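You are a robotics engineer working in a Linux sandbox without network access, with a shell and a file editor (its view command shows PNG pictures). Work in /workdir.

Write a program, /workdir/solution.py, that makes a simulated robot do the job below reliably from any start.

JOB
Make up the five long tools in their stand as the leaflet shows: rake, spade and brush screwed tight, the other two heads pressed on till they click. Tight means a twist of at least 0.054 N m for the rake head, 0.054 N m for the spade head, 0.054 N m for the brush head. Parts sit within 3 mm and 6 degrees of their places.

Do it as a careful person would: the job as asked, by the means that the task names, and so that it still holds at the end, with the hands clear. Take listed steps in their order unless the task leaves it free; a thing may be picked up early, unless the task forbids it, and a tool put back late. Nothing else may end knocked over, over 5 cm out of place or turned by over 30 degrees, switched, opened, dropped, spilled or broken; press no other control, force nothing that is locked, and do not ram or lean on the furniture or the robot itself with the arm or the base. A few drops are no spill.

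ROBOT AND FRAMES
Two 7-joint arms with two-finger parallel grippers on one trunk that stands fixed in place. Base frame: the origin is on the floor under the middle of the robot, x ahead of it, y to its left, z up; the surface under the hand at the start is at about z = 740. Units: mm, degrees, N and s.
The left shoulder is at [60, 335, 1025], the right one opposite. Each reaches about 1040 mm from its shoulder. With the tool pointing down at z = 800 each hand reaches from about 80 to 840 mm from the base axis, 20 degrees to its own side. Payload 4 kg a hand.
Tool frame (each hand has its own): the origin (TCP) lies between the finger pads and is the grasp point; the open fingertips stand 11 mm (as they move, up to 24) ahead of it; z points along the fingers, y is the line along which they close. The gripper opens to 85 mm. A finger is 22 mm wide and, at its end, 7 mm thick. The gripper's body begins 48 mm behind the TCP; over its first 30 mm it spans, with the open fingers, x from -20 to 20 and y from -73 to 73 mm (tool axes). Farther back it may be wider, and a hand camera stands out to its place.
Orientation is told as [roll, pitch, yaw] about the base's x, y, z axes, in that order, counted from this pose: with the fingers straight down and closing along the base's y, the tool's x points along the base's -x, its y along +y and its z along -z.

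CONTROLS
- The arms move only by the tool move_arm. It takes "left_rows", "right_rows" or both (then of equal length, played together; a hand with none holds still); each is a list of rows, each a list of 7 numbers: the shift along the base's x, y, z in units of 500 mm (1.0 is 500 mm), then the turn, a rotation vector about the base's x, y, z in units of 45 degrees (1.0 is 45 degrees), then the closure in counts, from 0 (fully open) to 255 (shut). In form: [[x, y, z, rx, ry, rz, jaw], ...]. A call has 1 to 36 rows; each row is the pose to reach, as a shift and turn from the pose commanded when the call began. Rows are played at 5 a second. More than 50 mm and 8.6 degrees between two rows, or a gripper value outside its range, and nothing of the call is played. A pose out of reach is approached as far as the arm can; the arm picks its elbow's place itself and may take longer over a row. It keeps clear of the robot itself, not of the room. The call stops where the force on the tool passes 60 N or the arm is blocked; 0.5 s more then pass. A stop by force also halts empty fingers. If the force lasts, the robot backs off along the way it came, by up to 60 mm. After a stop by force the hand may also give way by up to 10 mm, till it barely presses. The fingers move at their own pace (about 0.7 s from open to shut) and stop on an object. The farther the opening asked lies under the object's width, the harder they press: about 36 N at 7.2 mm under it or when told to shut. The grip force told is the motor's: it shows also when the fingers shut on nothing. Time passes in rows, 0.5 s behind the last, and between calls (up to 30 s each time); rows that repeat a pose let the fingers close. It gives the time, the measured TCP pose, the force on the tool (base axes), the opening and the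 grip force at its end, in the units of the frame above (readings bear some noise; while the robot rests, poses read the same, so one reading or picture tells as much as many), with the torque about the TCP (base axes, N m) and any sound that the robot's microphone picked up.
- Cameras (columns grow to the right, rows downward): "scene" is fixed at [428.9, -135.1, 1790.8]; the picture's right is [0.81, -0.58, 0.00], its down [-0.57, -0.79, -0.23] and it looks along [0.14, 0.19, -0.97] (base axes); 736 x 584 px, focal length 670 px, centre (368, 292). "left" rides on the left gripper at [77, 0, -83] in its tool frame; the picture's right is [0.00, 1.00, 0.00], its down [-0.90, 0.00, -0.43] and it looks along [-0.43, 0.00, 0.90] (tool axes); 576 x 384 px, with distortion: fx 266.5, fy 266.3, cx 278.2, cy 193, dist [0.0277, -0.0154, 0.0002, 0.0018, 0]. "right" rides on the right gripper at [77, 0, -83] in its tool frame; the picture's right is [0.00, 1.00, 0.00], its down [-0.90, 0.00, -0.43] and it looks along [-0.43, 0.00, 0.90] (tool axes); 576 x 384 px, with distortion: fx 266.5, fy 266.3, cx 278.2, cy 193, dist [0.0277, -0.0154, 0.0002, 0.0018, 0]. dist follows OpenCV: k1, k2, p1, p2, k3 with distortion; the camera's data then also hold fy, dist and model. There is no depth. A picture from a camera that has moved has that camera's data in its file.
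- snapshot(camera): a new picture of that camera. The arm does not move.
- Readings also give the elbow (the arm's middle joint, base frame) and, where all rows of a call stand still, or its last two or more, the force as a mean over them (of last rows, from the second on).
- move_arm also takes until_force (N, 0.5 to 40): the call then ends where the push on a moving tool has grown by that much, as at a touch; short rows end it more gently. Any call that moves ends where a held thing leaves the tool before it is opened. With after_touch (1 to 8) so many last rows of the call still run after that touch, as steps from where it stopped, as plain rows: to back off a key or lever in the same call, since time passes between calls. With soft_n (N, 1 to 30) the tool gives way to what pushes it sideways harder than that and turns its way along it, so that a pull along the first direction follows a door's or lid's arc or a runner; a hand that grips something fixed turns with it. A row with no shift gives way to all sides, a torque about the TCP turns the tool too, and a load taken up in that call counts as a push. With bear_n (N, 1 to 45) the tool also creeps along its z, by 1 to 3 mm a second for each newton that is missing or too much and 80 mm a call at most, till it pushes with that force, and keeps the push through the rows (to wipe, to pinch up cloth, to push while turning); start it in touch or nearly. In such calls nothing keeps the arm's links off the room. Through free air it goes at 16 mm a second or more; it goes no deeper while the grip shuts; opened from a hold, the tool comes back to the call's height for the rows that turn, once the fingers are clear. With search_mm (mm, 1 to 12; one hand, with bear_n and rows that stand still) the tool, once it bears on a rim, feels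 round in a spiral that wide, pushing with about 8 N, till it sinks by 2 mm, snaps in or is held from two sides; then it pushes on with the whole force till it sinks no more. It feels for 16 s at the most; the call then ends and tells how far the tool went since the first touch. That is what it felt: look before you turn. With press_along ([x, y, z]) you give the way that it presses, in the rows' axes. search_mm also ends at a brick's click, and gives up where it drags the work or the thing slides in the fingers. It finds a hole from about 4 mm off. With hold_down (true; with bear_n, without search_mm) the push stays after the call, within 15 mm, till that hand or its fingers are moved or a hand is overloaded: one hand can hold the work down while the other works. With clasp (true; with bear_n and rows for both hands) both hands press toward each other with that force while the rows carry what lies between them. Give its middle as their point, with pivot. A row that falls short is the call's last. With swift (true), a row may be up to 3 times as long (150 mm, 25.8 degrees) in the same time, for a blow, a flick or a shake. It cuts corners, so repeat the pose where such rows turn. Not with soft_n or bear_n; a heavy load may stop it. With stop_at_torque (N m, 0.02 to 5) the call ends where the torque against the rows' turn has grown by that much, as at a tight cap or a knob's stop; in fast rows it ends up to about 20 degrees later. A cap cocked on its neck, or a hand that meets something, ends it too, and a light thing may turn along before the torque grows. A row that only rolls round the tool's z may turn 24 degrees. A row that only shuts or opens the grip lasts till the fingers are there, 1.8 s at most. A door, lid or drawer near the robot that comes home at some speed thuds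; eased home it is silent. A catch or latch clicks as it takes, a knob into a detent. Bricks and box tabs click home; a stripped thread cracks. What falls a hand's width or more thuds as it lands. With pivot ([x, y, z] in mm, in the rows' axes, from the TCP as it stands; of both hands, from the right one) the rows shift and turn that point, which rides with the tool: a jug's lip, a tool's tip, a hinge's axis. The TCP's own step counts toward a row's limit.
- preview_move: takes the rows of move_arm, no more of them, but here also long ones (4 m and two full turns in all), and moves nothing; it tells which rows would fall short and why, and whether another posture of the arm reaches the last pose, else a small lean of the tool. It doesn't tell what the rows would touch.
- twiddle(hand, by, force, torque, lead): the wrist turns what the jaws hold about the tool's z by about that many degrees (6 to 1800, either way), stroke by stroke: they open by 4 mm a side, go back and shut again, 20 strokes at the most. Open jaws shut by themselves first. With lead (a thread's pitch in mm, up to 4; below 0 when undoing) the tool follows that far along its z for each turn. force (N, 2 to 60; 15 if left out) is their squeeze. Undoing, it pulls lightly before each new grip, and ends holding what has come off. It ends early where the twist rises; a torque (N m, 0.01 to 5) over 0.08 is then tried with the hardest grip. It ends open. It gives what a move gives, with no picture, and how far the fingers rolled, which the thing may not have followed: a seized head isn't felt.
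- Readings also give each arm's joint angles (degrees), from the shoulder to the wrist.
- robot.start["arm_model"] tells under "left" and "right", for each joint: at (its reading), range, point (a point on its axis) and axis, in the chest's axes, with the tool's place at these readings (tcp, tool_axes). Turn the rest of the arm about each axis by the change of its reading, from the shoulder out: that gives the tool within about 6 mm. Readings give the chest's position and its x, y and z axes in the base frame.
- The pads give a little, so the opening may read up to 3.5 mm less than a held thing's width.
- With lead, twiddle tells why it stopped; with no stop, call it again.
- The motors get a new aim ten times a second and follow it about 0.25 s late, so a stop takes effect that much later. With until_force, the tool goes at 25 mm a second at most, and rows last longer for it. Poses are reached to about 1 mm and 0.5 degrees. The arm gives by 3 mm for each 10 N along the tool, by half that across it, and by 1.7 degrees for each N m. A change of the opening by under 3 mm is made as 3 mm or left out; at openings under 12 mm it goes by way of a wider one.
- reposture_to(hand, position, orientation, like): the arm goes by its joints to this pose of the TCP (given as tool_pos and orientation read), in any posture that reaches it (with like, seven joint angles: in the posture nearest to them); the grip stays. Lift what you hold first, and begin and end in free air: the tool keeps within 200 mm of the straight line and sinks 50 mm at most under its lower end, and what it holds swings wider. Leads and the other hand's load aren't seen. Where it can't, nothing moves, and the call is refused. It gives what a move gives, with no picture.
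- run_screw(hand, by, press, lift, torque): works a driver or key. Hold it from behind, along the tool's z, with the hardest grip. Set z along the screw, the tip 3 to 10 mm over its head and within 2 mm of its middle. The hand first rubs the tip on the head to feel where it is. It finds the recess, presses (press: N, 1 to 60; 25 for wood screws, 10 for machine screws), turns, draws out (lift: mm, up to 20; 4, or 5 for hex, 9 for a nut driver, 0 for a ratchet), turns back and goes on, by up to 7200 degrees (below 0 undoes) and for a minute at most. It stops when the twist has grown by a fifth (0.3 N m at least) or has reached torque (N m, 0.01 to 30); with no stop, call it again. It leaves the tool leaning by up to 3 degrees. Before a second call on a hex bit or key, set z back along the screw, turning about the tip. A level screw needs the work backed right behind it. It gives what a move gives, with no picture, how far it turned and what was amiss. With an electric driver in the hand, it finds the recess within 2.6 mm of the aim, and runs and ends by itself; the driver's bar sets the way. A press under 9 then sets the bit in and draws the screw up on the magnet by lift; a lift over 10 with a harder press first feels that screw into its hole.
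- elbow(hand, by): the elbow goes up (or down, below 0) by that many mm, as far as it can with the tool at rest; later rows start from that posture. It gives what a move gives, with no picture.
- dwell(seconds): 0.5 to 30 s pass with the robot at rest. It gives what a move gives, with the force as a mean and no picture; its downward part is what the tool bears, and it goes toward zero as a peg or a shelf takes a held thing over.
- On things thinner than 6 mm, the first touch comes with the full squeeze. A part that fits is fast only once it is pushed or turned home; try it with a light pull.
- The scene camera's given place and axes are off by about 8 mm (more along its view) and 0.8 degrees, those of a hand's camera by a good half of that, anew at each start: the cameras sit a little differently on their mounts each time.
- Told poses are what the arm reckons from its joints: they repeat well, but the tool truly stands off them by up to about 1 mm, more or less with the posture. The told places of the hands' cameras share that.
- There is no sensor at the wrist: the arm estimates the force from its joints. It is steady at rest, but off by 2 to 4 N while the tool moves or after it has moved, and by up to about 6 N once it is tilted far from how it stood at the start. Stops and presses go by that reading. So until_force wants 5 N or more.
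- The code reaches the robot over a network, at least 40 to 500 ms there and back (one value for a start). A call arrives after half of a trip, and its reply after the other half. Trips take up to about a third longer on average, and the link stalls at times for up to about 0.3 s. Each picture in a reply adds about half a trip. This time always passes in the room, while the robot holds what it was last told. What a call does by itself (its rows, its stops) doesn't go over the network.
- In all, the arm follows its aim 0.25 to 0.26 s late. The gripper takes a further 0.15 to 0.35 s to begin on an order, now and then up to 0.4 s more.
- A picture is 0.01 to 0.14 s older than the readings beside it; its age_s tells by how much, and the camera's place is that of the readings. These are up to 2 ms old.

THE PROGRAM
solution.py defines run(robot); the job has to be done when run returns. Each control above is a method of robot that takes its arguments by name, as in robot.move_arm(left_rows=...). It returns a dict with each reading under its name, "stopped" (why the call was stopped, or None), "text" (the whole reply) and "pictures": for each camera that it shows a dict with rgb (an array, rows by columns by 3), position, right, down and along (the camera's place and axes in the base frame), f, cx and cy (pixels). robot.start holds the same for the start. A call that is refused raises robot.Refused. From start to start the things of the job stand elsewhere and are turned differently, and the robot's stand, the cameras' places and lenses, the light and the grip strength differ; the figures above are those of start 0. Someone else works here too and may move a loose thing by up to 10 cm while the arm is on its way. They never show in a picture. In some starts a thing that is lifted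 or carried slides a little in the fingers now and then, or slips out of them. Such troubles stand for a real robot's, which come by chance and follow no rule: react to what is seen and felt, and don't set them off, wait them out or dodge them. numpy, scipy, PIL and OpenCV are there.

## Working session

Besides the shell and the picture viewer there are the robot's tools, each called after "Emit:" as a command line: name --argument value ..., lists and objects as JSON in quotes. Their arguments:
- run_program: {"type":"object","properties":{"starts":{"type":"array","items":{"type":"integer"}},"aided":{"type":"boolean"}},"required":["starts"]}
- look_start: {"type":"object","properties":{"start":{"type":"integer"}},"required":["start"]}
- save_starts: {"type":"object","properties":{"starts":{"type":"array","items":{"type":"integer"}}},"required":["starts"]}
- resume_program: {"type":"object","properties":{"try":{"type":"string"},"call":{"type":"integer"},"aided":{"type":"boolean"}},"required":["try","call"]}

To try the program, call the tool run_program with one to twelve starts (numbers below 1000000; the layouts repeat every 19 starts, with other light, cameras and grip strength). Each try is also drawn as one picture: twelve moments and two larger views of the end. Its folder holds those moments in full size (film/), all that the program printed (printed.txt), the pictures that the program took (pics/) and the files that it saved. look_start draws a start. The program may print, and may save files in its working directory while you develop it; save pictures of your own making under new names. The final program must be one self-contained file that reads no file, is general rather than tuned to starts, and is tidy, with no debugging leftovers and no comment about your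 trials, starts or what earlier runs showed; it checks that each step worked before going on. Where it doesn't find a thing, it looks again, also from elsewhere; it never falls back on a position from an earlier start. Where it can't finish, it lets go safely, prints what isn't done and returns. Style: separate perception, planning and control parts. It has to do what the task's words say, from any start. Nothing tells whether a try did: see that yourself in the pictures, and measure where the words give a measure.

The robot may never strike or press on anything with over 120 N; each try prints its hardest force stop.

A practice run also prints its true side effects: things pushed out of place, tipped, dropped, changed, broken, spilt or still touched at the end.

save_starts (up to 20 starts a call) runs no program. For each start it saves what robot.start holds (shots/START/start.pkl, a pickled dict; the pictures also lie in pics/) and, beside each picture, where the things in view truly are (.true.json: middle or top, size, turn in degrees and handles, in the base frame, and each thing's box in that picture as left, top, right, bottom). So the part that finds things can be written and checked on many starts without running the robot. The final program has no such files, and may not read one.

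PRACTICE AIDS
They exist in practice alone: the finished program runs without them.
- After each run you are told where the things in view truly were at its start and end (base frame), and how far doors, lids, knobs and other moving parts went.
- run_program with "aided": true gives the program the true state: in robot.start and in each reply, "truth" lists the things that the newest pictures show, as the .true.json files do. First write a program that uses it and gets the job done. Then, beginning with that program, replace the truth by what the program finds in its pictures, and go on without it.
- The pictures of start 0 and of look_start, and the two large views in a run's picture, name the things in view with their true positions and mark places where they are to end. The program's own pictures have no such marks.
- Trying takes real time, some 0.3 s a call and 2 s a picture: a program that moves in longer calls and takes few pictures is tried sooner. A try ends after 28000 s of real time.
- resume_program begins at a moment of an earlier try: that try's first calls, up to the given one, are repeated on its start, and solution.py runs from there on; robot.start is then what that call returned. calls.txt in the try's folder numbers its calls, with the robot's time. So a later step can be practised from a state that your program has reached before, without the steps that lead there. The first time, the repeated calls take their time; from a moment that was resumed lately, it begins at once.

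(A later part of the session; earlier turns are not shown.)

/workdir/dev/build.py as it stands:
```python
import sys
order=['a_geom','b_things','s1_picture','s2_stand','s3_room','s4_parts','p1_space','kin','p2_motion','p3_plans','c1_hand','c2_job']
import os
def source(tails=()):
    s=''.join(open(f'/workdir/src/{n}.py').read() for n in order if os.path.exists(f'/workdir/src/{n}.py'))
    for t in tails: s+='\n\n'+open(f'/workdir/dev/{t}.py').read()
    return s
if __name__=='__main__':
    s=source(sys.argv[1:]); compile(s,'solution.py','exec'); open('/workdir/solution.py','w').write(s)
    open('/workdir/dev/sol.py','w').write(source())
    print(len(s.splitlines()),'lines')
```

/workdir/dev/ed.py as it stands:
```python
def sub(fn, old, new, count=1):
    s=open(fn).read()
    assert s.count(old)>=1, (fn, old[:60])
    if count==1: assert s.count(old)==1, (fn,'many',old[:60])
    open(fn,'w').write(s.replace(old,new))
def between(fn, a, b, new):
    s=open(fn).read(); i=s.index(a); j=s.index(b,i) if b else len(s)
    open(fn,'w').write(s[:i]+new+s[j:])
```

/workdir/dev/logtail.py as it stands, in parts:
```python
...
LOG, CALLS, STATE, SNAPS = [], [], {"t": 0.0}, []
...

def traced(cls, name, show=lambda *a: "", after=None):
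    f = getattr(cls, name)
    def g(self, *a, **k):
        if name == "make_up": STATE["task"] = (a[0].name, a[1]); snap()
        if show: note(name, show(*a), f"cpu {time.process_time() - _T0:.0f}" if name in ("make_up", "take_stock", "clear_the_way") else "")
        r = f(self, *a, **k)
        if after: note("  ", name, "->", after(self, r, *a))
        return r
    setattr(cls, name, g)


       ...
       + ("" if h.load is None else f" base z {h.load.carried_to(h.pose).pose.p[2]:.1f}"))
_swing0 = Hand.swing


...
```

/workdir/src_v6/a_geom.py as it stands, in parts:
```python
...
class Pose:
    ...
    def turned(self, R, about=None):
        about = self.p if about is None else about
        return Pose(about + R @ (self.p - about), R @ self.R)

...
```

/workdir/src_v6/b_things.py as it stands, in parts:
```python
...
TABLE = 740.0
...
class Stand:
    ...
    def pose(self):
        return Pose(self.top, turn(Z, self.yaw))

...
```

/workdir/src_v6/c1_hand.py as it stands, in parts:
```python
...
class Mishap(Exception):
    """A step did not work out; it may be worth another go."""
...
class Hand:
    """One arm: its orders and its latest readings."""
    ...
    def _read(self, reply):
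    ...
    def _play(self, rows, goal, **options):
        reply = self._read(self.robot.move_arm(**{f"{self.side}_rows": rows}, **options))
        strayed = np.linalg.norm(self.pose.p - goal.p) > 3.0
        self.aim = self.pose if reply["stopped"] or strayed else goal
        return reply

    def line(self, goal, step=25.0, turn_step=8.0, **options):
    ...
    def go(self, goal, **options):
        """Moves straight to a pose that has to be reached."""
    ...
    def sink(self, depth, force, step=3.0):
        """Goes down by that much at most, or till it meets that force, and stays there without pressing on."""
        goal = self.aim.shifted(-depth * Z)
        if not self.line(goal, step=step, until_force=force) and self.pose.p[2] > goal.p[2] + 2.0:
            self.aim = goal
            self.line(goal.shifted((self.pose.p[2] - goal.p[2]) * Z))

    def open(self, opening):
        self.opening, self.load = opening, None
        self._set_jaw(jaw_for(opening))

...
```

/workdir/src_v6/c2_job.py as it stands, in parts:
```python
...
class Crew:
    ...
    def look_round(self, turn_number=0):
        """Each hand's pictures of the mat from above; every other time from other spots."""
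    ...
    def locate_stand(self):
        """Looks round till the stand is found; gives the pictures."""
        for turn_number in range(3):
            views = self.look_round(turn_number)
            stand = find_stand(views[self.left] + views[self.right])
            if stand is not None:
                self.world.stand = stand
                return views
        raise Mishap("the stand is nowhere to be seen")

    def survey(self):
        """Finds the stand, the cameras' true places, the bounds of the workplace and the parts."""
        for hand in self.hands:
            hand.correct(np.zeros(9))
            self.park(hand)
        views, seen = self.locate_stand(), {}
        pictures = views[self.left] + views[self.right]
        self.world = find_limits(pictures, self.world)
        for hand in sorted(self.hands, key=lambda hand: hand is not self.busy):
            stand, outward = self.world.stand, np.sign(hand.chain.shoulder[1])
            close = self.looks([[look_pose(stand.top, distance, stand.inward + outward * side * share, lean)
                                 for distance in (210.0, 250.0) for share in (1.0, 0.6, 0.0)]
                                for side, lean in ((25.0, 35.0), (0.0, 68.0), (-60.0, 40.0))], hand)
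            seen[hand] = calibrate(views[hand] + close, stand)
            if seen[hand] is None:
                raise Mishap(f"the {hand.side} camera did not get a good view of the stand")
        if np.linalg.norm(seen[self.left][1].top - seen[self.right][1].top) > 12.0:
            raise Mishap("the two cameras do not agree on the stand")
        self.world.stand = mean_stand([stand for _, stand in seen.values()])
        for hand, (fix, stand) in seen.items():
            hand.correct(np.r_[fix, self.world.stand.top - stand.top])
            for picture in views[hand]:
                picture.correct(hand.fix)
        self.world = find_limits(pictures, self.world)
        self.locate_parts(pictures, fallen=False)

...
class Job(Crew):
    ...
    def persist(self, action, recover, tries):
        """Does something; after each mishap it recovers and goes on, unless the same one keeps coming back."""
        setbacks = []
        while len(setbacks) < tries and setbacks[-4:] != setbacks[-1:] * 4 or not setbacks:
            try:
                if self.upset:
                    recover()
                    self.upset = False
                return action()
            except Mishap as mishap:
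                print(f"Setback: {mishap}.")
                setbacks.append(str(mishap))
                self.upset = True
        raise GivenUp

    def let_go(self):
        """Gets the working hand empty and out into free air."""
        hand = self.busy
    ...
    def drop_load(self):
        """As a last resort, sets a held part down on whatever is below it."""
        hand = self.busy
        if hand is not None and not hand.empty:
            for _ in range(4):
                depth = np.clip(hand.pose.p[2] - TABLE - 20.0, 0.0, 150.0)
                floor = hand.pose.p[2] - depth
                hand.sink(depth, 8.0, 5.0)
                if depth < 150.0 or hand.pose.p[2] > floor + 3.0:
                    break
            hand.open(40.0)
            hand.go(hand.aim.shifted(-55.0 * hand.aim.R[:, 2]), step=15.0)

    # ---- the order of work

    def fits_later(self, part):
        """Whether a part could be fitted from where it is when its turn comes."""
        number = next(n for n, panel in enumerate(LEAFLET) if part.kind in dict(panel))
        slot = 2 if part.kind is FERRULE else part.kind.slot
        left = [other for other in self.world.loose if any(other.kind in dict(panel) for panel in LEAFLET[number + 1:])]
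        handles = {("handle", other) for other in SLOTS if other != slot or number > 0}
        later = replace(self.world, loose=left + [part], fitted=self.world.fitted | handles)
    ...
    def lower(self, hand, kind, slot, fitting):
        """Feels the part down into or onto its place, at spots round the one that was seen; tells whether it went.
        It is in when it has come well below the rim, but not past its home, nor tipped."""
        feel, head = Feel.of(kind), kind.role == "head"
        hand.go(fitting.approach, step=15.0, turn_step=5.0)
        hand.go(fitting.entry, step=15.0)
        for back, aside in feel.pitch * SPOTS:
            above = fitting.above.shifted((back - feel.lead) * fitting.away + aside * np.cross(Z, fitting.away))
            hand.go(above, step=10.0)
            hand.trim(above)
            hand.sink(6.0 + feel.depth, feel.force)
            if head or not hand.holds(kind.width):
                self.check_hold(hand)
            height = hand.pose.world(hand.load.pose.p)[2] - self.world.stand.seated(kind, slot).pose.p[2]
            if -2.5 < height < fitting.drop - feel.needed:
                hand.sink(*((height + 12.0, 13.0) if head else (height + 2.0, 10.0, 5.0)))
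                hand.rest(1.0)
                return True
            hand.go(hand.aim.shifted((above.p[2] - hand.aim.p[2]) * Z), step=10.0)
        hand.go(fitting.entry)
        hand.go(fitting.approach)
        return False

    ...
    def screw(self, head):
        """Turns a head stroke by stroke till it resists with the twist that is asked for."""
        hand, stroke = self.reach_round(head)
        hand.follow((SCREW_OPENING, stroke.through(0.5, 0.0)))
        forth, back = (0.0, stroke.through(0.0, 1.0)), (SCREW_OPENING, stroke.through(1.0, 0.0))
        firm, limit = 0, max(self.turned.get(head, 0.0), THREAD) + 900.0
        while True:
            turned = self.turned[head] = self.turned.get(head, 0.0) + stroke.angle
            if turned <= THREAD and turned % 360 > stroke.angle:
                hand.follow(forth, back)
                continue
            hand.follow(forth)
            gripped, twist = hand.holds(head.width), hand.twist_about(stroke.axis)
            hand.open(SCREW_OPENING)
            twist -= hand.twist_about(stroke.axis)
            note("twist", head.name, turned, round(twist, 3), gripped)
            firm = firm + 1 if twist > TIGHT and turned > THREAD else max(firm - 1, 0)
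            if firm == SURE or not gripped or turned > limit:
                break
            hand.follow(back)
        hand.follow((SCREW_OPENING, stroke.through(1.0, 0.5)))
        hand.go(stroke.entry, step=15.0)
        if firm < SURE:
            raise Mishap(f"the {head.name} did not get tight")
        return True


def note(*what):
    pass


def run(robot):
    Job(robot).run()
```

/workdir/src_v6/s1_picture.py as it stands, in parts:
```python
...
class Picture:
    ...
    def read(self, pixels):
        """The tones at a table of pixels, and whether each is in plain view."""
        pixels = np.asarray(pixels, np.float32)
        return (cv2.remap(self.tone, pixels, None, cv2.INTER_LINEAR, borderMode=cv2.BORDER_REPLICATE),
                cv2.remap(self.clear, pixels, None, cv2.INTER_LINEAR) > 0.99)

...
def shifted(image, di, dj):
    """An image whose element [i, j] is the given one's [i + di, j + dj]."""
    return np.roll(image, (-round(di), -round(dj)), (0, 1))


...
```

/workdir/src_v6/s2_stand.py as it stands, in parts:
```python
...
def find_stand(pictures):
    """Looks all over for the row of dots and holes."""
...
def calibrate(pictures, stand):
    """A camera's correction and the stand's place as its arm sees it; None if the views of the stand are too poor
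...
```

```bash
cd /workdir; cat src/p1_space.py src/kin.py src/p2_motion.py
```

```text
# ======================================================================================================
# Planning: the robot's shape, the room it has, and its postures
# ======================================================================================================

FINGER_HALF_WIDTH, FINGER_THICKNESS = 11.0, 7.0
CAMERA_PLACE = np.array([77.0, 0.0, -83.0])


def fingertip(opening):
    """How far the fingertips stand ahead of the TCP: they swing back as they open."""
    return np.sqrt(57.15 ** 2 - (opening / 2 - 5.0) ** 2) - 32.5


def finger_links(opening):
    """The (y, z) of the two joints of a finger's outer link."""
    return (opening / 2 + 18 + 0.06 * opening, fingertip(opening) - 48), (55 + 0.11 * opening, -65 - 0.35 * opening)


def beads(a, b, radius, count):
    """Spheres (x, y, z, radius) in a row."""
    return np.c_[np.linspace(a, b, count), np.full(count, radius)]


@lru_cache(maxsize=None)
def hand_shape(opening):
    """The hand as spheres in the tool's frame."""
    h, tip = opening / 2, fingertip(opening)
    knee, heel = finger_links(opening)
    finger = [beads([x, h + y, tip - back], [x, h + y, tip - 37], 1.5, 7)
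              for x in (-9.5, -3.0, 3.0, 9.5) for y, back in ((1.5, 1.5), (5.5, 1.5), (8.5, 7.0))]
    for x in (-1, 1):
        finger += [beads([7 * x, *knee], [7 * x, *heel], 7.5, 7), beads([6 * x, *heel], [6 * x, 30, -92], 9, 4),
                   beads([13 * x, h + 7, tip - 44], [13 * x, 13, -80], 7.5, 7)]
    finger = np.concatenate(finger)
    body = [beads([0, -12, -68], [0, 12, -68], 21, 2), beads([0, -22, -92], [0, 22, -92], 26, 2),
            beads([0, 0, -122], [0, 0, -180], 42, 4), beads([0, 0, -205], [0, 0, -310], 50, 4),
            beads([83, 0, -101], [83, 0, -101], 22, 1), beads([48, 0, -121], [64, 0, -114], 10, 2),
            beads([57, -28, -158], [57, 28, -158], 23, 4), beads([-38, 0, -102], [-38, 0, -102], 26, 1)]
    return np.concatenate([finger, finger * [1, -1, 1, 1], *body])


def part_shape(part):
    """A part as spheres."""
    kind = part.kind
    if kind.role == "handle":
        return np.r_[beads(part.at(6), part.at(74), 11, 7), beads(part.at(85), part.at(157), 4.5, 10)]
    if kind.role == "ferrule":
        return beads(part.middle, part.middle, 10, 1)
    return np.r_[beads(part.at(6), part.at(12), 8, 2), beads(part.at(26), part.at(kind.length - 9), kind.bulk[0], 3)]


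def placed(spheres, p, R):
    """Spheres of the tool's frame at one tool pose or at an array of them."""
    centres = spheres[:, :3] @ np.swapaxes(R, -1, -2) + p[..., None, :]
    return np.concatenate([centres, np.broadcast_to(spheres[:, 3:], centres.shape[:-1] + (1,))], -1)


def arm_shape(joints):
    """Upper arm and forearm as spheres, from the joints' points."""
    shoulder, elbow, wrist = (joints[..., i, None, :] for i in (1, 3, 5))
    share = np.linspace(0.25, 1.0, 6)[:, None]
    centres = np.concatenate([shoulder + share * (elbow - shoulder), elbow + share * (wrist - elbow)], -2)
    return np.concatenate([centres, np.full(centres.shape[:-1] + (1,), 62.0)], -1)


def block(pose, low, high, rounding=0.0):
    """An obstacle: the box between two corners of a frame, grown all round by `rounding`."""
    low, high = np.array(low, float), np.array(high, float)
    return pose.world((low + high) / 2), pose.R, (high - low) / 2, rounding


def part_blocks(part):
    kind, (w, t) = part.kind, part.kind.bulk
    if kind.role == "handle":
        return [block(part.pose, [-t, -w, 0], [t, w, GRIP_LENGTH]),
                block(part.pose, [0, 0, GRIP_LENGTH], [0, 0, kind.length - SHAFT_RADIUS], SHAFT_RADIUS)]
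    if kind.role == "ferrule":
        return [block(part.pose, [-3, -3, 4], [3, 3, kind.length - 4], 5.0)]
    return [block(part.pose, [-3, -3, 3], [3, 3, 16], 4.0),
            block(part.pose, [3 - t, 3 - w, 19], [t - 3, w - 3, kind.length - 2], 3.0)]


def stand_block(stand):
    return block(stand.pose, [*-STAND_HALF, -STAND_HEIGHT], [*STAND_HALF, 0.0])


def room_blocks(world):
    floor = Pose(np.zeros(3), np.eye(3))
    foot, lean, half = world.leaflet
    sheet = Pose(np.array([*foot, TABLE]), turn(Z, lean) @ turn(Y, 90.0 - LEAFLET_SLOPE))
    return [block(floor, [world.front - 20, -2000, 0], [2000, 2000, TABLE - 8]),
            block(floor, [-1000, world.wall, 0], [2000, 2000, 3000], 10.0),
            block(floor, [world.front, -2000, 0], [2000, world.border - 150, TABLE + 170]),
            block(floor, [-200, -430, 0], [160, 430, 900], 10.0),
            block(sheet, [0, -half, -50], [150, half, LEAFLET_LENGTH], 6.0)]


def obstacles(world):
    blocks = room_blocks(world) + [b for part in world.loose for b in part_blocks(part)]
    if world.stand is not None:
        blocks += [stand_block(world.stand)] + [b for part in world.in_stand() for b in part_blocks(part)]
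    return blocks


def arm_blocks(chain, q):
    """An arm at rest, as an obstacle for the other one."""
    p, R, joints, _ = chain.forward(q)
    hand = np.r_[beads([0, 0, -20], [0, 0, -20], 75, 1), beads([25, 0, -100], [0, 0, -260], 85, 3)]
    return [(ball[:3], np.eye(3), np.zeros(3), ball[3]) for ball in np.r_[placed(hand, p, R), arm_shape(joints)[2:]]]


class Space:
    """Tells how much room there is between spheres and a set of obstacles."""

    def __init__(self, blocks):
        centres, R, self.half, self.rounding = (np.array(column, np.float32) for column in zip(*blocks))
        self.axes = R.transpose(1, 2, 0).reshape(3, -1)
        self.offsets = np.einsum("mi,mij->jm", centres, R)

    def room(self, spheres):
        spheres = spheres.astype(np.float32)
        local = (spheres[..., :3] @ self.axes).reshape(spheres.shape[:-1] + self.offsets.shape) - self.offsets
        out = np.abs(local) - self.half.T
        distance = np.sqrt(np.square(np.maximum(out, 0)).sum(-2)) + np.minimum(out.max(-2), 0) - self.rounding
        return (distance.min(-1) - spheres[..., 3]).min(-1)


def spin(axis, rad):
    """Rotation matrices about one axis, for an array of angles."""
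    k = np.array([[0, -axis[2], axis[1]], [axis[2], 0, -axis[0]], [-axis[1], axis[0], 0]])
    rad = np.asarray(rad)[..., None, None]
    return np.eye(3) + np.sin(rad) * k + (1 - np.cos(rad)) * (k @ k)


class Chain:
    """Kinematics of one arm, which points straight up when all joints are at zero."""

    def __init__(self, model, chest):
        self.low, self.high = np.array(model["range"], float).T
        self.points, self.axes = np.array(model["point"]) + chest, unit(model["axis"])
        self.tcp, self.tool = np.array(model["tcp"]) + chest, np.array(model["tool_axes"]).T
        self.tcp, self.tool, self.points, self.axes = self.forward(-np.array(model["at"], float))
        self.signs = np.sign(self.axes.sum(axis=1))
        self.shoulder = self.points[1]
        self.upper, self.fore, self.hand = np.diff([*self.points[1::2, 2], self.tcp[2]])

    def forward(self, q):
        """Tool place, tool axes, joint points and joint axes, for one posture or an array of them."""
        q = np.radians(q)
        R, t = np.broadcast_to(np.eye(3), q.shape[:-1] + (3, 3)), np.zeros(q.shape[:-1] + (3,))
        points, axes = [], []
        for i in range(7):
            points.append(R @ self.points[i] + t)
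            axes.append(R @ self.axes[i])
            R = R @ spin(self.axes[i], q[..., i])
            t = points[-1] - R @ self.points[i]
        return R @ self.tcp + t, R @ self.tool, np.stack(points, -2), np.stack(axes, -2)

    def stretch(self, pose):
        """How much farther the wrist could still get from the shoulder."""
        return self.upper + self.fore - np.linalg.norm(pose.p - self.hand * pose.R[:, 2] - self.shoulder)

    def slack(self, q):
        return np.minimum(q - self.low, self.high - q).min(axis=-1)

    def postures(self, pose, swivels=np.radians(np.arange(-100, 101, 10))):
        """Rough postures for a pose: the elbow at each swivel, the wrist bent either way."""
        wrist = pose.p - self.hand * pose.R[:, 2]
        d = np.linalg.norm(wrist - self.shoulder)
        along = (self.upper ** 2 - self.fore ** 2 + d * d) / (2 * d)
        if abs(along) >= self.upper:
            return np.empty((0, 7))
        n = (wrist - self.shoulder) / d
        up = unit(Z - n * n[2])
        ring = np.outer(np.cos(swivels), up) + np.outer(np.sin(swivels), np.cross(n, up))
        upper = n * along + ring * np.sqrt(self.upper ** 2 - along ** 2)
        R, angles = np.eye(3), []
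        for link in (upper, n * d - upper):
            v = unit(np.einsum("...ji,...j->...i", R, link))
            angles += [np.arctan2(v[:, 1], v[:, 0]), np.arccos(v[:, 2])]
            R = R @ spin(Z, angles[-2]) @ spin(Y, angles[-1])
        M = R.transpose(0, 2, 1) @ pose.R @ self.tool.T
        q = [np.stack(angles + [np.arctan2(s * M[:, 1, 2], s * M[:, 0, 2]), s * np.arccos(M[:, 2, 2].clip(-1, 1)),
                                np.arctan2(s * M[:, 2, 1], -s * M[:, 2, 0])], 1) for s in (1, -1)]
        return np.degrees(np.concatenate(q)) * self.signs

    def settle(self, q, pose, rounds=12):
        """The postures nearest to q that reach the pose, and whether each got there."""
        q = np.array(q, float)
        for _ in range(rounds):
            p, R, points, axes = self.forward(q)
            twist = Rotation.from_matrix(pose.R @ np.swapaxes(R, -1, -2)).as_rotvec()
            error = np.concatenate([pose.p - p, 300 * twist], -1)
            if np.abs(error).max() < 0.05:
                break
            J = np.concatenate([np.cross(axes, p[..., None, :] - points), 300 * axes], -1)
            weights = np.linalg.solve(np.swapaxes(J, -1, -2) @ J + 25 * np.eye(6), error[..., None])
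            q = q + np.degrees((J @ weights)[..., 0]).clip(-20, 20)
        return q, np.abs(error).max(axis=-1) < 1.0


class Reach:
    """Postures and routes for one arm, with one shape of hand and load, among one set of obstacles."""

    def __init__(self, chain, blocks, opening, load=None):
        self.chain, self.space = chain, Space(blocks)
        self.shape = hand_shape(round(opening))
        if load is not None:
            self.shape = np.r_[self.shape, part_shape(load)]

    def hand_room(self, poses):
        p, R = np.array([pose.p for pose in poses]), np.array([pose.R for pose in poses])
        return float(self.space.room(placed(self.shape, p, R)).min())

    def room(self, q):
        """The room that the hand has, and that the rest of the arm has."""
        p, R, joints, _ = self.chain.forward(q)
        return np.stack([self.space.room(placed(self.shape, p, R)), self.space.room(arm_shape(joints))], -1)

    def postures(self, poses, near=None):
        """(cost, posture) for the first pose from which the arm can go on through the others, the best first."""
        chain = self.chain
        if min(chain.stretch(pose) for pose in poses) < 10.0:
            return []
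        q = chain.postures(poses[0])
        q = q[chain.slack(q) > 5.0]
        cost, good, first = 0.3 * np.abs(q[:, 2]), np.ones(len(q), bool), None
        for pose in poses if len(q) else ():
            q, there = chain.settle(q, pose)
            first = q if first is None else first
            slack, room = chain.slack(q), self.space.room(arm_shape(chain.forward(q)[2]))
            good &= there & (slack > 5.0) & (room > 5.0)
            strain = np.maximum(25 - slack, 0) + np.maximum(25 - np.abs(q[:, 5]), 0) + np.maximum(40 - room, 0) / 2
            cost = cost + 2 * strain / len(poses)
        if near is not None and len(q):
            cost = cost + 0.1 * np.abs(first - near).sum(axis=1)
        return [(cost[i], first[i]) for i in np.argsort(cost) if good[i]]

    def route(self, start, goal):
        """Postures that lead from one posture to another in short legs and touch nothing, or None."""
        if np.abs(goal - start).max() < 1.5:
            return []
        if self.room(goal)[0] < 1.0:
            return None
        exits, entries = self._detours(start), self._detours(goal)
        ways = sorted(((a + b + np.linalg.norm(pa - pb), i, j) for i, (a, pa, _) in enumerate(exits)
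                       for j, (b, pb, _) in enumerate(entries)))
        for _, i, j in ways:
            a, b = exits[i][2], entries[j][2]
            ends = np.array([a[-1] if a else start, b[-1] if b else goal])
            middle = self._legs(*ends, np.clip(self.room(ends).min(axis=0) - 1.0, [7.0, -np.inf], 10.0))
            if middle is not None:
                return a + middle + (b[-2::-1] + [goal] if b else [])
        return None

    def _detours(self, q):
        """(length, end, legs) of the clear ways from a posture up and back into more open air."""
        (p, R, _, _), need = self.chain.forward(q), np.minimum(self.room(q) - 1.0, 10.0)
        high = max(TABLE + 260 - p[2], 30.0)
        ways = [(0.0, p, [])]
        for shift in ([0, 0, 60], [-70, 0, 20], [0, 0, high], [-70, 0, high], [-140, 0, 60], [0, 0, high + 70],
                      [0, 80, 40], [0, -80, 40]):
            pose = Pose(p + shift, R)
            end, there = self.chain.settle(q, pose) if self.chain.stretch(pose) > 5.0 else (q, False)
            legs = self._legs(q, end, need) if there else None
            if legs is not None:
                ways.append((np.linalg.norm(shift), pose.p, legs))
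        return ways

    def _legs(self, start, goal, need):
        """Blends the joints, if possible with the TCP kept on the straight line."""
        chain = self.chain
        p0, p1 = chain.forward(start)[0], chain.forward(goal)[0]
        count = max(1, int(np.ceil(max(np.abs(goal - start).max() / 50, np.linalg.norm(p1 - p0) / 300))))
        plain, line = (np.linspace(a, b, count + 1)[1:-1] for a, b in ((start, goal), (p0, p1)))
        choices = [plain]
        if count > 1:
            bent, there = chain.settle(plain, Pose(line, chain.forward(plain)[1]))
            choices = [bent, plain] if there.all() and np.abs(bent - plain).max() < 30.0 else choices

        def clear(a, b):
            steps = np.linspace(a, b, 4 + int(np.abs(b - a).sum() / 4 + np.linalg.norm(p1 - p0) / count / 25))
            heights = chain.forward(steps)[0][:, 2]
            floor = max(min(heights[[0, -1]]), min(p0[2], p1[2])) - 35.0
            return chain.slack(b) > 3.0 and heights.min() > floor and (self.room(steps) >= need).all()

        return next(([*stops, goal] for stops in choices if all(map(clear, [start, *stops], [*stops, goal]))), None)

    def byways(self, start, goal):
        """Postures in open air by way of which there may be a route where there is no direct one."""
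        rng = np.random.default_rng(0)
        q = start + rng.uniform(0.0, 1.0, (1500, 1)) * (goal - start) + rng.normal(0.0, 30.0, (1500, 7))
        q = q[(self.chain.slack(q) > 10.0) & (self.chain.forward(q)[0][:, 2] > TABLE + 200.0)]
        q = q[self.room(q).min(axis=1) > 40.0] if len(q) else q
        return q[np.argsort(np.linalg.norm(q - start, axis=1) + np.linalg.norm(q - goal, axis=1))[:150:10]]
```

```bash
cd /workdir; cat src/p3_plans.py
```

```text
# ======================================================================================================
# Planning: looks, grasps, and the ways into the stand
# ======================================================================================================

CAMERA_AXIS = unit([-0.43, 0.0, 0.90])
STRAIGHT_DOWN = 25.5    # the lean at which a hand's camera looks straight down
TABLE_GAP = 1.5         # left between the fingers and the table
SCREW_OPENING = 22.0


def look_pose(target, distance, camera_side=0.0, lean=STRAIGHT_DOWN):
    R = tool_axes(camera_side, lean)
    return Pose(target - R @ (distance * CAMERA_AXIS + CAMERA_PLACE), R)


def close_looks(part):
    """Lists of poses for a look at a part from above and, to tell how high a raised part is, for one at a slant."""
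    return [[look_pose(part.middle, distance, side, lean) for distance in (230.0, 300.0, 370.0)
             for side in (0.0, 40.0, -40.0) for lean in leans]
            for leans in [(STRAIGHT_DOWN, 12.0, 40.0), (55.0, -5.0)][:1 + part.raised]]


def inspection(stand, slot, distance=235.0, side=0.0, lean=62.0):
    """From here the camera sees one whole tool and the marks on the stand."""
    return look_pose(stand.hole(slot) + 55.0 * Z, distance, stand.inward + side, lean)


def between(a, b, count):
    shift, twist = a.way_to(b)
    return [Pose(a.p + share * shift, Rotation.from_rotvec(share * twist, degrees=True).as_matrix() @ a.R)
            for share in np.linspace(0.0, 1.0, count)]


@dataclass(frozen=True)
class Style:
    """A way of taking a part."""
    side: float         # the bearing of the camera from a lying part's tip, or from a standing part's face
    lean: float
    play: float         # the room between each finger and the part
    askew: float = 0.0  # the angle by which the fingers will swing the part into line
    back: float = 0.0   # how much nearer to its base than usual the part is taken; below 0, a head goes by its bulk
    high: float = 0.0   # how much less deep than usual the fingers go
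    roll: float = 0.0   # the hand's tilt towards one finger


@dataclass(frozen=True, eq=False)
class Grasp:
    """Where the fingers take a part, how wide they are before and after, and how it then sits in the tool's frame."""
    pose: Pose
    opening: float
    width: float
    held: Part
    style: Style = None
    cost: float = 0.0

    @property
    def hover(self):
        return self.pose.shifted(-90.0 * self.pose.R[:, 2])

    @property
    def lifted(self):
        return self.pose.shifted(45.0 * Z)


def grasp_of(part, style, cost=0.0):
    kind, sin, cos = part.kind, np.sin(np.radians(style.lean)), np.cos(np.radians(style.lean))
    tip_height = TABLE_GAP + style.high + FINGER_HALF_WIDTH * abs(sin)
    width = kind.width if style.back >= 0.0 else 2 * kind.bulk[0]
    if part.steep:
        facing = bearing(part.pose.R[:, 0]) + style.side
        model = Part.standing(kind, part.pose.p, facing) if part.axis[2] > 0 else part
        foot = part.at(0.0 if part.axis[2] > 0 else kind.hold)
        tip = foot + heading(facing) * FINGER_HALF_WIDTH * cos * np.sign(sin) + tip_height * Z
    else:
        flat, hold = Part.lying(kind, part.middle, bearing(part.axis)), kind.hold - style.back
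        model = Part(kind, flat.pose.turned(turn(Z, style.askew), flat.at(min(hold - 9.0, kind.length - 7.5))))
        facing = bearing(model.axis) + style.side
        rise, slant = flat.at(7.0)[2] - TABLE - tip_height, sin * np.cos(np.radians(style.side))
        edge = min((FINGER_HALF_WIDTH - rise * slant) / cos, rise * cos / slant if slant > 0.01 else np.inf)
        tip = (model.at(hold) - heading(bearing(model.axis)) * edge) * [1, 1, 0] + (TABLE + tip_height) * Z
    R = tool_axes(facing, style.lean)
    pose = Pose(tip - R[:, 2] * fingertip(width), R)
    if style.roll:
        pose = pose.turned(turn(model.axis, style.roll), model.at(7.0))
    held = model.rolled(90.0 * part.on_edge).held_by(pose)
    if part.raised and not part.steep:
        tilt = turn(np.cross(part.axis, Z), part.slope - flat.slope)
        pose = pose.turned(tilt, flat.middle).shifted(part.middle - flat.middle)
    return Grasp(pose, width + 2 * style.play, width, held, style, cost)


@lru_cache(maxsize=None)
def suited(kind, style):
    """A style for a lying part, drawn back along a head's socket till the fingers miss its bulk. None if that
    leaves too little to hold, or if the open fingers would land on the part."""
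    part = Part.lying(kind, np.zeros(2), 0.0)
    whole, bulk = Space(part_blocks(part)), Space(part_blocks(part)[-1:])
    by_socket = kind.role == "head" and style.back >= 0.0
    for back in np.arange(8.0 if by_socket else 1.0):
        grasp = grasp_of(part, replace(style, back=style.back + back))
        wide, shut = (placed(hand_shape(round(opening)), grasp.pose.p, grasp.pose.R) for opening in (grasp.opening, grasp.width))
        if whole.room(wide) > 1.5 and (not by_socket or bulk.room(shut) > 0.5):
            return grasp.style
    return None


def grasps_in(part, styles, cost_of):
    """The grasps in those of the styles that suit a part, the best first."""
    styles = styles if part.steep else filter(None, (suited(part.kind, style) for style in styles))
    return sorted((grasp_of(part, style, cost_of(style)) for style in styles), key=lambda grasp: grasp.cost)


def fitting_grasps(part):
    """Grasps with which a part can go straight into the stand."""
    if part.raised:
        return []
    if part.steep:
        leans = (38.0, 46.0, 54.0, 33.0)
        styles = [Style(side, lean, play) for lean in leans for side in np.arange(0.0, 360.0, 15.0) for play in (7.0, 4.0)]
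    else:   # upright fingers reach deepest round a head's thin socket
        leans = (0.0, -5.0, -12.0, -19.0) if part.kind.role == "head" else (-12.0, -5.0, -19.0)
        styles = [Style(0.0, lean, play, askew) for lean in leans for play in (6.0, 4.0)
                  for askew in ((0.0, 180.0) if part.kind is FERRULE else (0.0,))]
    weight = 3.0 if part.kind.role == "head" else 1.0
    return grasps_in(part, styles, lambda style: weight * abs(style.lean - leans[0]) + 4 * (7.0 - style.play))


def moving_grasps(part):
    """Grasps that only have to bring a part to a better spot on the table."""
    spare = 2.0 if part.raised else 0.0     # its height is less well known
    if part.steep:
        leans = (12.0, -12.0, 25.0, 38.0, 52.0) if part.axis[2] > 0 else (-12.0, -25.0, -38.0)
        styles = [Style(side, lean, play, high=spare + high) for lean in leans for side in np.arange(0.0, 360.0, 20.0)
                  for play, high in ((7.0, 0.0), (4.0, 0.0), (4.0, 2.0))]
    else:
        bulky = part.kind in (TAMPER, WIPER) and not part.on_edge
        backs = (0.0, 20.0, 38.0) if part.kind.role == "handle" else (0.0, -27.0) if bulky else (0.0,)
        styles = [Style(side, lean, play, askew, back, spare + high, roll)
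                  for lean in (0.0, 12.0, -12.0, 25.0, 38.0, 52.0) for side in (0.0, 180.0)
                  for askew in (0.0, 15.0, -15.0, 30.0, -30.0)
                  for play, high, roll in ((11.0, 0.0, 0.0), (6.0, 0.0, 0.0), (6.0, 2.0, 0.0), (5.0, 3.0, 12.0), (5.0, 3.0, -12.0))
                  for back in backs]
    return grasps_in(part, styles, lambda style: abs(style.lean) / 4 + 15 * abs(style.back) / part.kind.hold + abs(style.askew)
                     + abs(style.roll) + 3 * (11.0 - style.play) + 5 * style.high)


def release_of(held, width):
    """The grasp that sets a held part on the table as it would rest there, or as near to that as the hand can.
    A wiper that is held on edge is tipped so far that it falls flat."""
    kind, opening = held.kind, width + 14.0

    def unrest(tool):
        part = held.carried_to(tool)
        on_edge = max(abs(part.pose.R[2, 1]) - 0.5, 0.0) if kind is WIPER else 0.0
        slope = min(abs(part.slope - kind.rest[1]), 90.0 - part.slope if kind is FERRULE else np.inf)
        return slope + 100 * on_edge + 10 * abs(tool.R[2, 1])

    tool = min((Pose(np.zeros(3), tool_axes(0.0, lean, roll)) for lean in np.arange(-20.0, 55.0)
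                for roll in (0.0, 12.0, -12.0, 45.0, -45.0)), key=unrest)
    fingers = tool.world(np.concatenate(finger_bodies(width) + finger_bodies(opening))) - TABLE_GAP * Z
    lowest = np.concatenate([fingers, *corners_of([held.carried_to(tool)])])[:, 2].min()
    return Grasp(tool.shifted((TABLE - lowest) * Z), opening, width, held)


def carrying(held, goal):
    """The tool pose that brings a held part to where `goal` is."""
    R = goal.pose.R @ held.pose.R.T
    return Pose(goal.pose.p - R @ held.pose.p, R)


@dataclass(frozen=True, eq=False)
class Fitting:
    """The tool poses of a part's way into the stand."""
    home: Pose
    drop: float         # how far above its home the part is clear of the stand and the handle
    rise: float         # how far the open fingers go up as they leave; they duck under the bulk of a head
    swing: float

    @staticmethod
    def of(held, seated, swing):
        seated = Part(seated.kind, seated.pose.turned(turn(Z, swing)))
        drop, rise = {"handle": (HOLE_DEPTH, 15.0), "ferrule": (HANDLES[0].length - GRIP_LENGTH, 15.0),
                      "head": (10.0, -15.0)}[seated.kind.role]
        return Fitting(carrying(held, seated), drop, rise, swing)

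    @property
    def away(self):
        return -heading(bearing(self.home.R[:, 2]))

    @property
    def above(self):
        return self.home.shifted((self.drop + 6.0) * Z)

    @property
    def entry(self):
        return self.above.shifted(10.0 * Z)

    @property
    def approach(self):
        return self.entry.shifted(55.0 * self.away)

    @property
    def withdrawn(self):
        return self.home.shifted(60.0 * self.away + self.rise * Z)

    def sighting(self, dot, distance):
        """From here the camera sees both the held part and the marks on the stand."""
        lean = np.degrees(np.arccos(-self.home.R[2, 2]))
        return look_pose(dot, distance, bearing(-self.away), min(lean, 62.0))


@dataclass(frozen=True, eq=False)
class Stroke:
    """A clockwise swing of the level hand round the socket of a head."""
    axis: np.ndarray
    first: float
    last: float

    @property
    def angle(self):
        return self.first - self.last

    def at(self, share):
        R = tool_axes(self.first - share * self.angle, 78.0)
        return Pose(self.axis + 2.0 * Z - R[:, 2] * (fingertip(2 * SOCKET_RADIUS) - 8.0), R)

    def through(self, start, end):
        count = int(np.ceil(abs(end - start) * self.angle / 8.0))
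        return [self.at(share) for share in np.linspace(start, end, count + 1)[1:]]

    @property
    def entry(self):
        return self.at(0.5).shifted(-55.0 * self.at(0.5).R[:, 2])


@dataclass(frozen=True, eq=False)
class Press:
    """The level hand with shut fingers over the top of a head."""
    axis: np.ndarray
    length: float
    side: float

    @property
    def over(self):
        R = tool_axes(self.side, 78.0)
        return Pose(self.axis + (self.length + FINGER_HALF_WIDTH + 14.0) * Z - R[:, 2] * (fingertip(0.0) - 3.0), R)

    @property
    def entry(self):
        return self.over.shifted(-55.0 * heading(self.side))


class Planner:
    """Plans for one arm in the world as it is known, while the other arm rests."""

    def __init__(self, chain, q, world, others=()):
        self.chain, self.q, self.world, self.others = chain, q, world, list(others)

    def reach(self, opening, load=None, world=None):
        return Reach(self.chain, obstacles(world or self.world) + self.others, opening, load)

    def look(self, poses):
        """Postures for those of the poses that are in reach and free for the open hand."""
        reach = self.reach(85.0)
        for pose in poses:
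            if self.chain.stretch(pose) > 10.0 and reach.hand_room([pose]) > 15.0:
                yield from (q for _, q in reach.postures([pose], self.q)[:2])

    def pick(self, part, grasp, margin=2.5):
        """(cost, posture) over the part for a grasp, or None."""
        poses = [grasp.hover, grasp.pose, grasp.lifted]
        if min(self.chain.stretch(pose) for pose in poses) < 10.0:
            return None
        reach = self.reach(grasp.opening, world=self.world.without(part))
        room = reach.hand_room(between(grasp.hover, grasp.pose, 7) + between(grasp.pose, grasp.lifted, 4))
        postures = reach.postures(poses, self.q) if room > margin else []
        doubt = 5 * max(8.0 - room, 0.0) + 40 * self.world.missed.count((part.kind, grasp.style.side, grasp.style.lean))
        return (grasp.cost + postures[0][0] + doubt, postures[0][1]) if postures else None

    def fit(self, held, slot, aside=0.0):
        """(cost, fitting, postures to sight it from) for bringing a held part into the stand, or None."""
        kind, world = held.kind, self.world
        near = self.reach(kind.width + 14.0, world=replace(world, fitted={f for f in world.fitted if f[1] != slot}))
        laden, found = self.reach(kind.width, held), []
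        round_part = kind in (FERRULE, BRUSH, TAMPER)
        swings = (15.0, 30.0) if round_part else (3.0, 10.0, 20.0, 30.0) if kind.screwed else ()
        for swing in (0.0, *np.outer(swings, (1, -1)).flat):
            fitting = Fitting.of(held, world.stand.seated(kind, slot), swing)
            poses = [fitting.approach, fitting.above, fitting.home, fitting.withdrawn]
            for distance in (215.0, 250.0, 290.0) if near.hand_room(poses) > 5.0 else ():
                sighting = fitting.sighting(world.stand.dot(slot) + aside * heading(world.stand.yaw), distance)
                clear = laden.hand_room([sighting]) > 12.0 and laden.hand_room(between(sighting, poses[0], 6)) > 5.0
                postures = near.postures([sighting, *poses], self.q) if clear else []
                if postures:
                    found.append((postures[0][0] + abs(swing) * (1 if round_part else 15), fitting, [q for _, q in postures]))
                    break
            if found and (found[-1][0] < 45.0 or not round_part):
                break
        return min(found, key=lambda plan: plan[0], default=None)

    def fitting_cost(self, held, slot):
        """The cost of fitting a part that is yet to be taken, or None. A blade may turn out to lie rolled."""
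        rolls = (0.0, -9.0, 9.0) if held.kind.screwed and held.kind.bladed else (0.0,)
        plans = [self.fit(held.rolled(roll), slot) for roll in rolls]
        return plans[0] and max(plan[0] if plan else 500.0 for plan in plans)

    def pick_and_fit(self, part, slot):
        """(cost, grasp, posture) for the best grasp that takes a part straight into the stand, or None."""
        best, fits = None, {}
        for grasp in fitting_grasps(part):
            if best is not None and grasp.cost > best[0] - 15.0:
                break
            pick, lean = self.pick(part, grasp), grasp.style.lean
            if pick is not None and lean not in fits:
                fits[lean] = self.fitting_cost(grasp.held, slot)
            if pick is not None and fits[lean] is not None and (best is None or pick[0] < best[0]):
                best = (pick[0], grasp, pick[1], fits[lean])
        return None if best is None else (best[0] + best[3], best[1], best[2])

    def pick_to_move(self, part):
        """(cost, grasp, posture) for the best grasp that gets a part off its spot, or None."""
        best = None
        for grasp in moving_grasps(part):
            if best is not None and grasp.cost > best[0] - 15.0:
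                break
            pick = self.pick(part, grasp)
            if pick is not None and (best is None or pick[0] < best[0]):
                best = (pick[0], grasp, pick[1])
        return best

    def put_down(self, held, width, suits):
        """Yields (part, grasp, posture) for free spots where a held part can be let go."""
        world, grasp, kind = self.world, release_of(held, width), held.kind
        part = held.carried_to(grasp.pose)
        reach, space = self.reach(grasp.opening), Space(obstacles(world)[1:])
        stands, choices = kind is FERRULE and part.steep, []
        spots = grid(np.arange(world.front + 50.0, 780.0, 30.0), np.arange(world.border + 40.0, world.wall - 60.0, 30.0), 0.0)
        spots = spots.reshape(-1, 3)
        for direction in np.arange(-135.0, 181.0, 45.0):
            shape = usual_shapes(kind)[1] if stands else Part.lying(kind, np.zeros(2), direction)
            spheres = placed(part_shape(shape), spots, np.eye(3))
            room = np.minimum(space.room(spheres), spheres[..., 0].min(axis=1) - world.front - 20.0)
            costs = np.linalg.norm(spots[:, :2] - [540.0, 0.6 * self.chain.shoulder[1]], axis=1) - 4 * room.clip(0, 50)
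            choices += [(costs[i] + abs(direction) / 2, direction, Part(kind, shape.pose.shifted(spots[i])))
                        for i in np.flatnonzero(room > 10.0)]
        for _, direction, there in sorted(choices, key=lambda choice: choice[0])[:200]:
            spin_by = turn(Z, direction - (0.0 if stands else bearing(part.axis)))
            moved = replace(grasp, pose=grasp.pose.turned(spin_by, part.middle).shifted((there.middle - part.middle) * [1, 1, 0]))
            poses = [moved.lifted, moved.pose, moved.hover]
            postures = reach.postures(poses, self.q) if reach.hand_room(poses) > 8.0 else []
            if postures and suits(there):
                yield there, moved, postures[0][1]

    def lead_in(self, slot, side, poses):
        """(cost, posture) for looking at a tool, such that the arm can go on from there through some poses."""
        reach = self.reach(85.0)
        for distance in (235.0, 270.0):
            view = inspection(self.world.stand, slot, distance, side - self.world.stand.inward)
            postures = reach.postures([view, *poses], self.q) if reach.hand_room([view]) > 15.0 else []
            if postures:
                return postures
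        return []

    def screwing(self, head):
        """(cost, stroke, postures to look from) for the widest stroke round a head on its stud, or None."""
        world, axis = self.world, self.world.stand.seated(head, head.slot).pose.p
        reach = self.reach(SCREW_OPENING, world=replace(world, fitted={f for f in world.fitted if f[1] != head.slot}))
        sides = world.stand.inward + np.arange(50.0, -51.0, -5.0)
        poses = [Stroke(axis, side, side).at(0.0) for side in sides]
        free = [reach.hand_room([pose]) > 6.0 and self.chain.stretch(pose) > 10.0 for pose in poses]
        strokes = [Stroke(axis, sides[a], sides[b]) for a in range(len(sides)) for b in range(a + 6, len(sides))
                   if all(free[a:b + 1])]
        for stroke in sorted(strokes, key=lambda stroke: -stroke.angle):
            poses = [stroke.entry, *map(stroke.at, (0.5, 0.0, 0.5, 1.0))]
            postures = self.lead_in(head.slot, stroke.last + stroke.angle / 2, poses)
            if postures:
                return postures[0][0] - stroke.angle, stroke, [q for _, q in postures]
        return None

    def pressing(self, head):
        """(cost, press, postures to look from) for pressing a head on, or None."""
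        axis = self.world.stand.seated(head, head.slot).pose.p
        for side in self.world.stand.inward + np.array([0.0, 20.0, -20.0]):
            press = Press(axis, head.length, side)
            postures = self.lead_in(head.slot, side, [press.entry, press.over])
            if postures:
                return postures[0][0], press, [q for _, q in postures]
        return None
```

```bash
cd /workdir/src; PYTHONPATH=../dev python - <<'EOF'
from ed import *
sub('c2_job.py','''        setbacks = []
        while len(setbacks) < tries and setbacks[-4:] != setbacks[-1:] * 4 or not setbacks:
            try:
''','''        setbacks = []
        for _ in range(tries):
            try:
''')
sub('c2_job.py','''                setbacks.append(str(mishap))
                self.upset = True
        raise GivenUp
''','''                setbacks.append(str(mishap))
                self.upset = True
            if setbacks[-4:] == setbacks[-1:] * 4:
                break
        raise GivenUp
''')
between('c2_job.py','''        if hand is not None and not hand.empty:
            for _ in range(4):''','''    # ---- the order of work''','''        if hand is not None and not hand.empty:
            hand.sink(hand.pose.p[2] - TABLE - 20.0, 8.0, 5.0)
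            hand.open(40.0)
            hand.go(hand.aim.shifted(-55.0 * hand.aim.R[:, 2]), step=15.0)

''')
sub('c2_job.py','''                hand.sink(*((height + 12.0, 13.0) if head else (height + 2.0, 10.0, 5.0)))
''','''                if head:
                    hand.sink(height + 12.0, 13.0)
                else:
                    hand.sink(height + 2.0, 10.0, step=5.0)
''')
sub('c2_job.py','''            note("twist", head.name, turned, round(twist, 3), gripped)
''','')
sub('c2_job.py','''def note(*what):
    pass


''','')
sub('c2_job.py','''            views = self.look_round(turn_number)
            stand = find_stand(views[self.left] + views[self.right])
''','''            views = self.look_round(turn_number)
            pictures = views[self.left] + views[self.right]
            stand = find_stand(pictures) if pictures else None
''')
sub('c2_job.py','''            seen[hand] = calibrate(views[hand] + close, stand)
''','''            seen[hand] = calibrate(views[hand] + close, stand) if close else None
''')
sub('c1_hand.py','''        reply = self._read(self.robot.move_arm(**{f"{self.side}_rows": rows}, **options))
''','''        try:
            reply = self._read(self.robot.move_arm(**{f"{self.side}_rows": rows}, **options))
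        except self.robot.Refused as refusal:
            raise Mishap(f"a move of the {self.side} hand was refused") from refusal
''')
EOF
grep -n "clip" c1_hand.py; grep -rl crack ../runs/*/trace.txt | head; grep -h "heard" ../runs/0[234]*/trace.txt | sed -E 's/^\[[^]]*\] +//' | sort | uniq -c
```

```text
58:        count = int(np.clip(np.ceil(max(np.linalg.norm(shift) / step, np.linalg.norm(twist) / turn_step)), 1, 36))
     56 heard snap
     26 heard thud
      1 heard thud, thud
      2 heard thud, thud, thud
```

```bash
cd /workdir/src; PYTHONPATH=../dev python - <<'EOF'
from ed import *
sub('c2_job.py','''            seen[hand] = calibrate(views[hand] + close, stand) if close else None
''','''            seen[hand] = calibrate(views[hand] + close, stand) if views[hand] else None
''')
sub('c2_job.py','''hand.sink(hand.pose.p[2] - TABLE - 20.0, 8.0, 5.0)''','''hand.sink(max(hand.pose.p[2] - TABLE - 20.0, 0.0), 8.0, step=5.0)''')
EOF
cd ../dev; python - <<'EOF'
s=open('logtail.py').read()
s=s.replace("_swing0 = Hand.swing\n","""_twist0 = Hand.twist_about


def _twist(self, axis):
    t = _twist0(self, axis)
    if self.jaw < 250:
        job = STATE["job"]; note("twist", job.step[0].name, job.turned[job.step[0]], round(STATE["twist"] - t, 3))
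    STATE["twist"] = t
    return t


Hand.twist_about = _twist
_swing0 = Hand.swing
""",1)
s=s.replace("def traced(cls, name, show=lambda *a: \"\", after=None):\n    f = getattr(cls, name)","def traced(cls, name, show=lambda *a: \"\", after=None):\n    f = getattr(cls, name)")
open('logtail.py','w').write(s)
EOF
python build.py; timeout 550 python mock.py 0 0 5 11 2>&1 | tail -12 | cut -c1-200
```

```text
2282 lines
0 15 sim 1203 cpu 17 rak:r scr:r60 spa:r scr:r55 bru:r scr:r55 tam:r wip:r OK
5 15 sim 1279 cpu 17 rak:r DOWN gre:l-5 rak:r scr:l80 spa:r scr:l55 bru:r scr:l55 tam:l wip:l OK
11 15 sim 1333 cpu 26 DOWN tam:r12 DOWN wip:l25 DOWN red:r-19 rak:l SWING-10 scr:l80 spa:r SWING3 scr:r40 bru:r scr:r50 tam:r wip:l OK
```

```bash
cd /workdir/dev; python build.py logtail
```

```text
2447 lines
```

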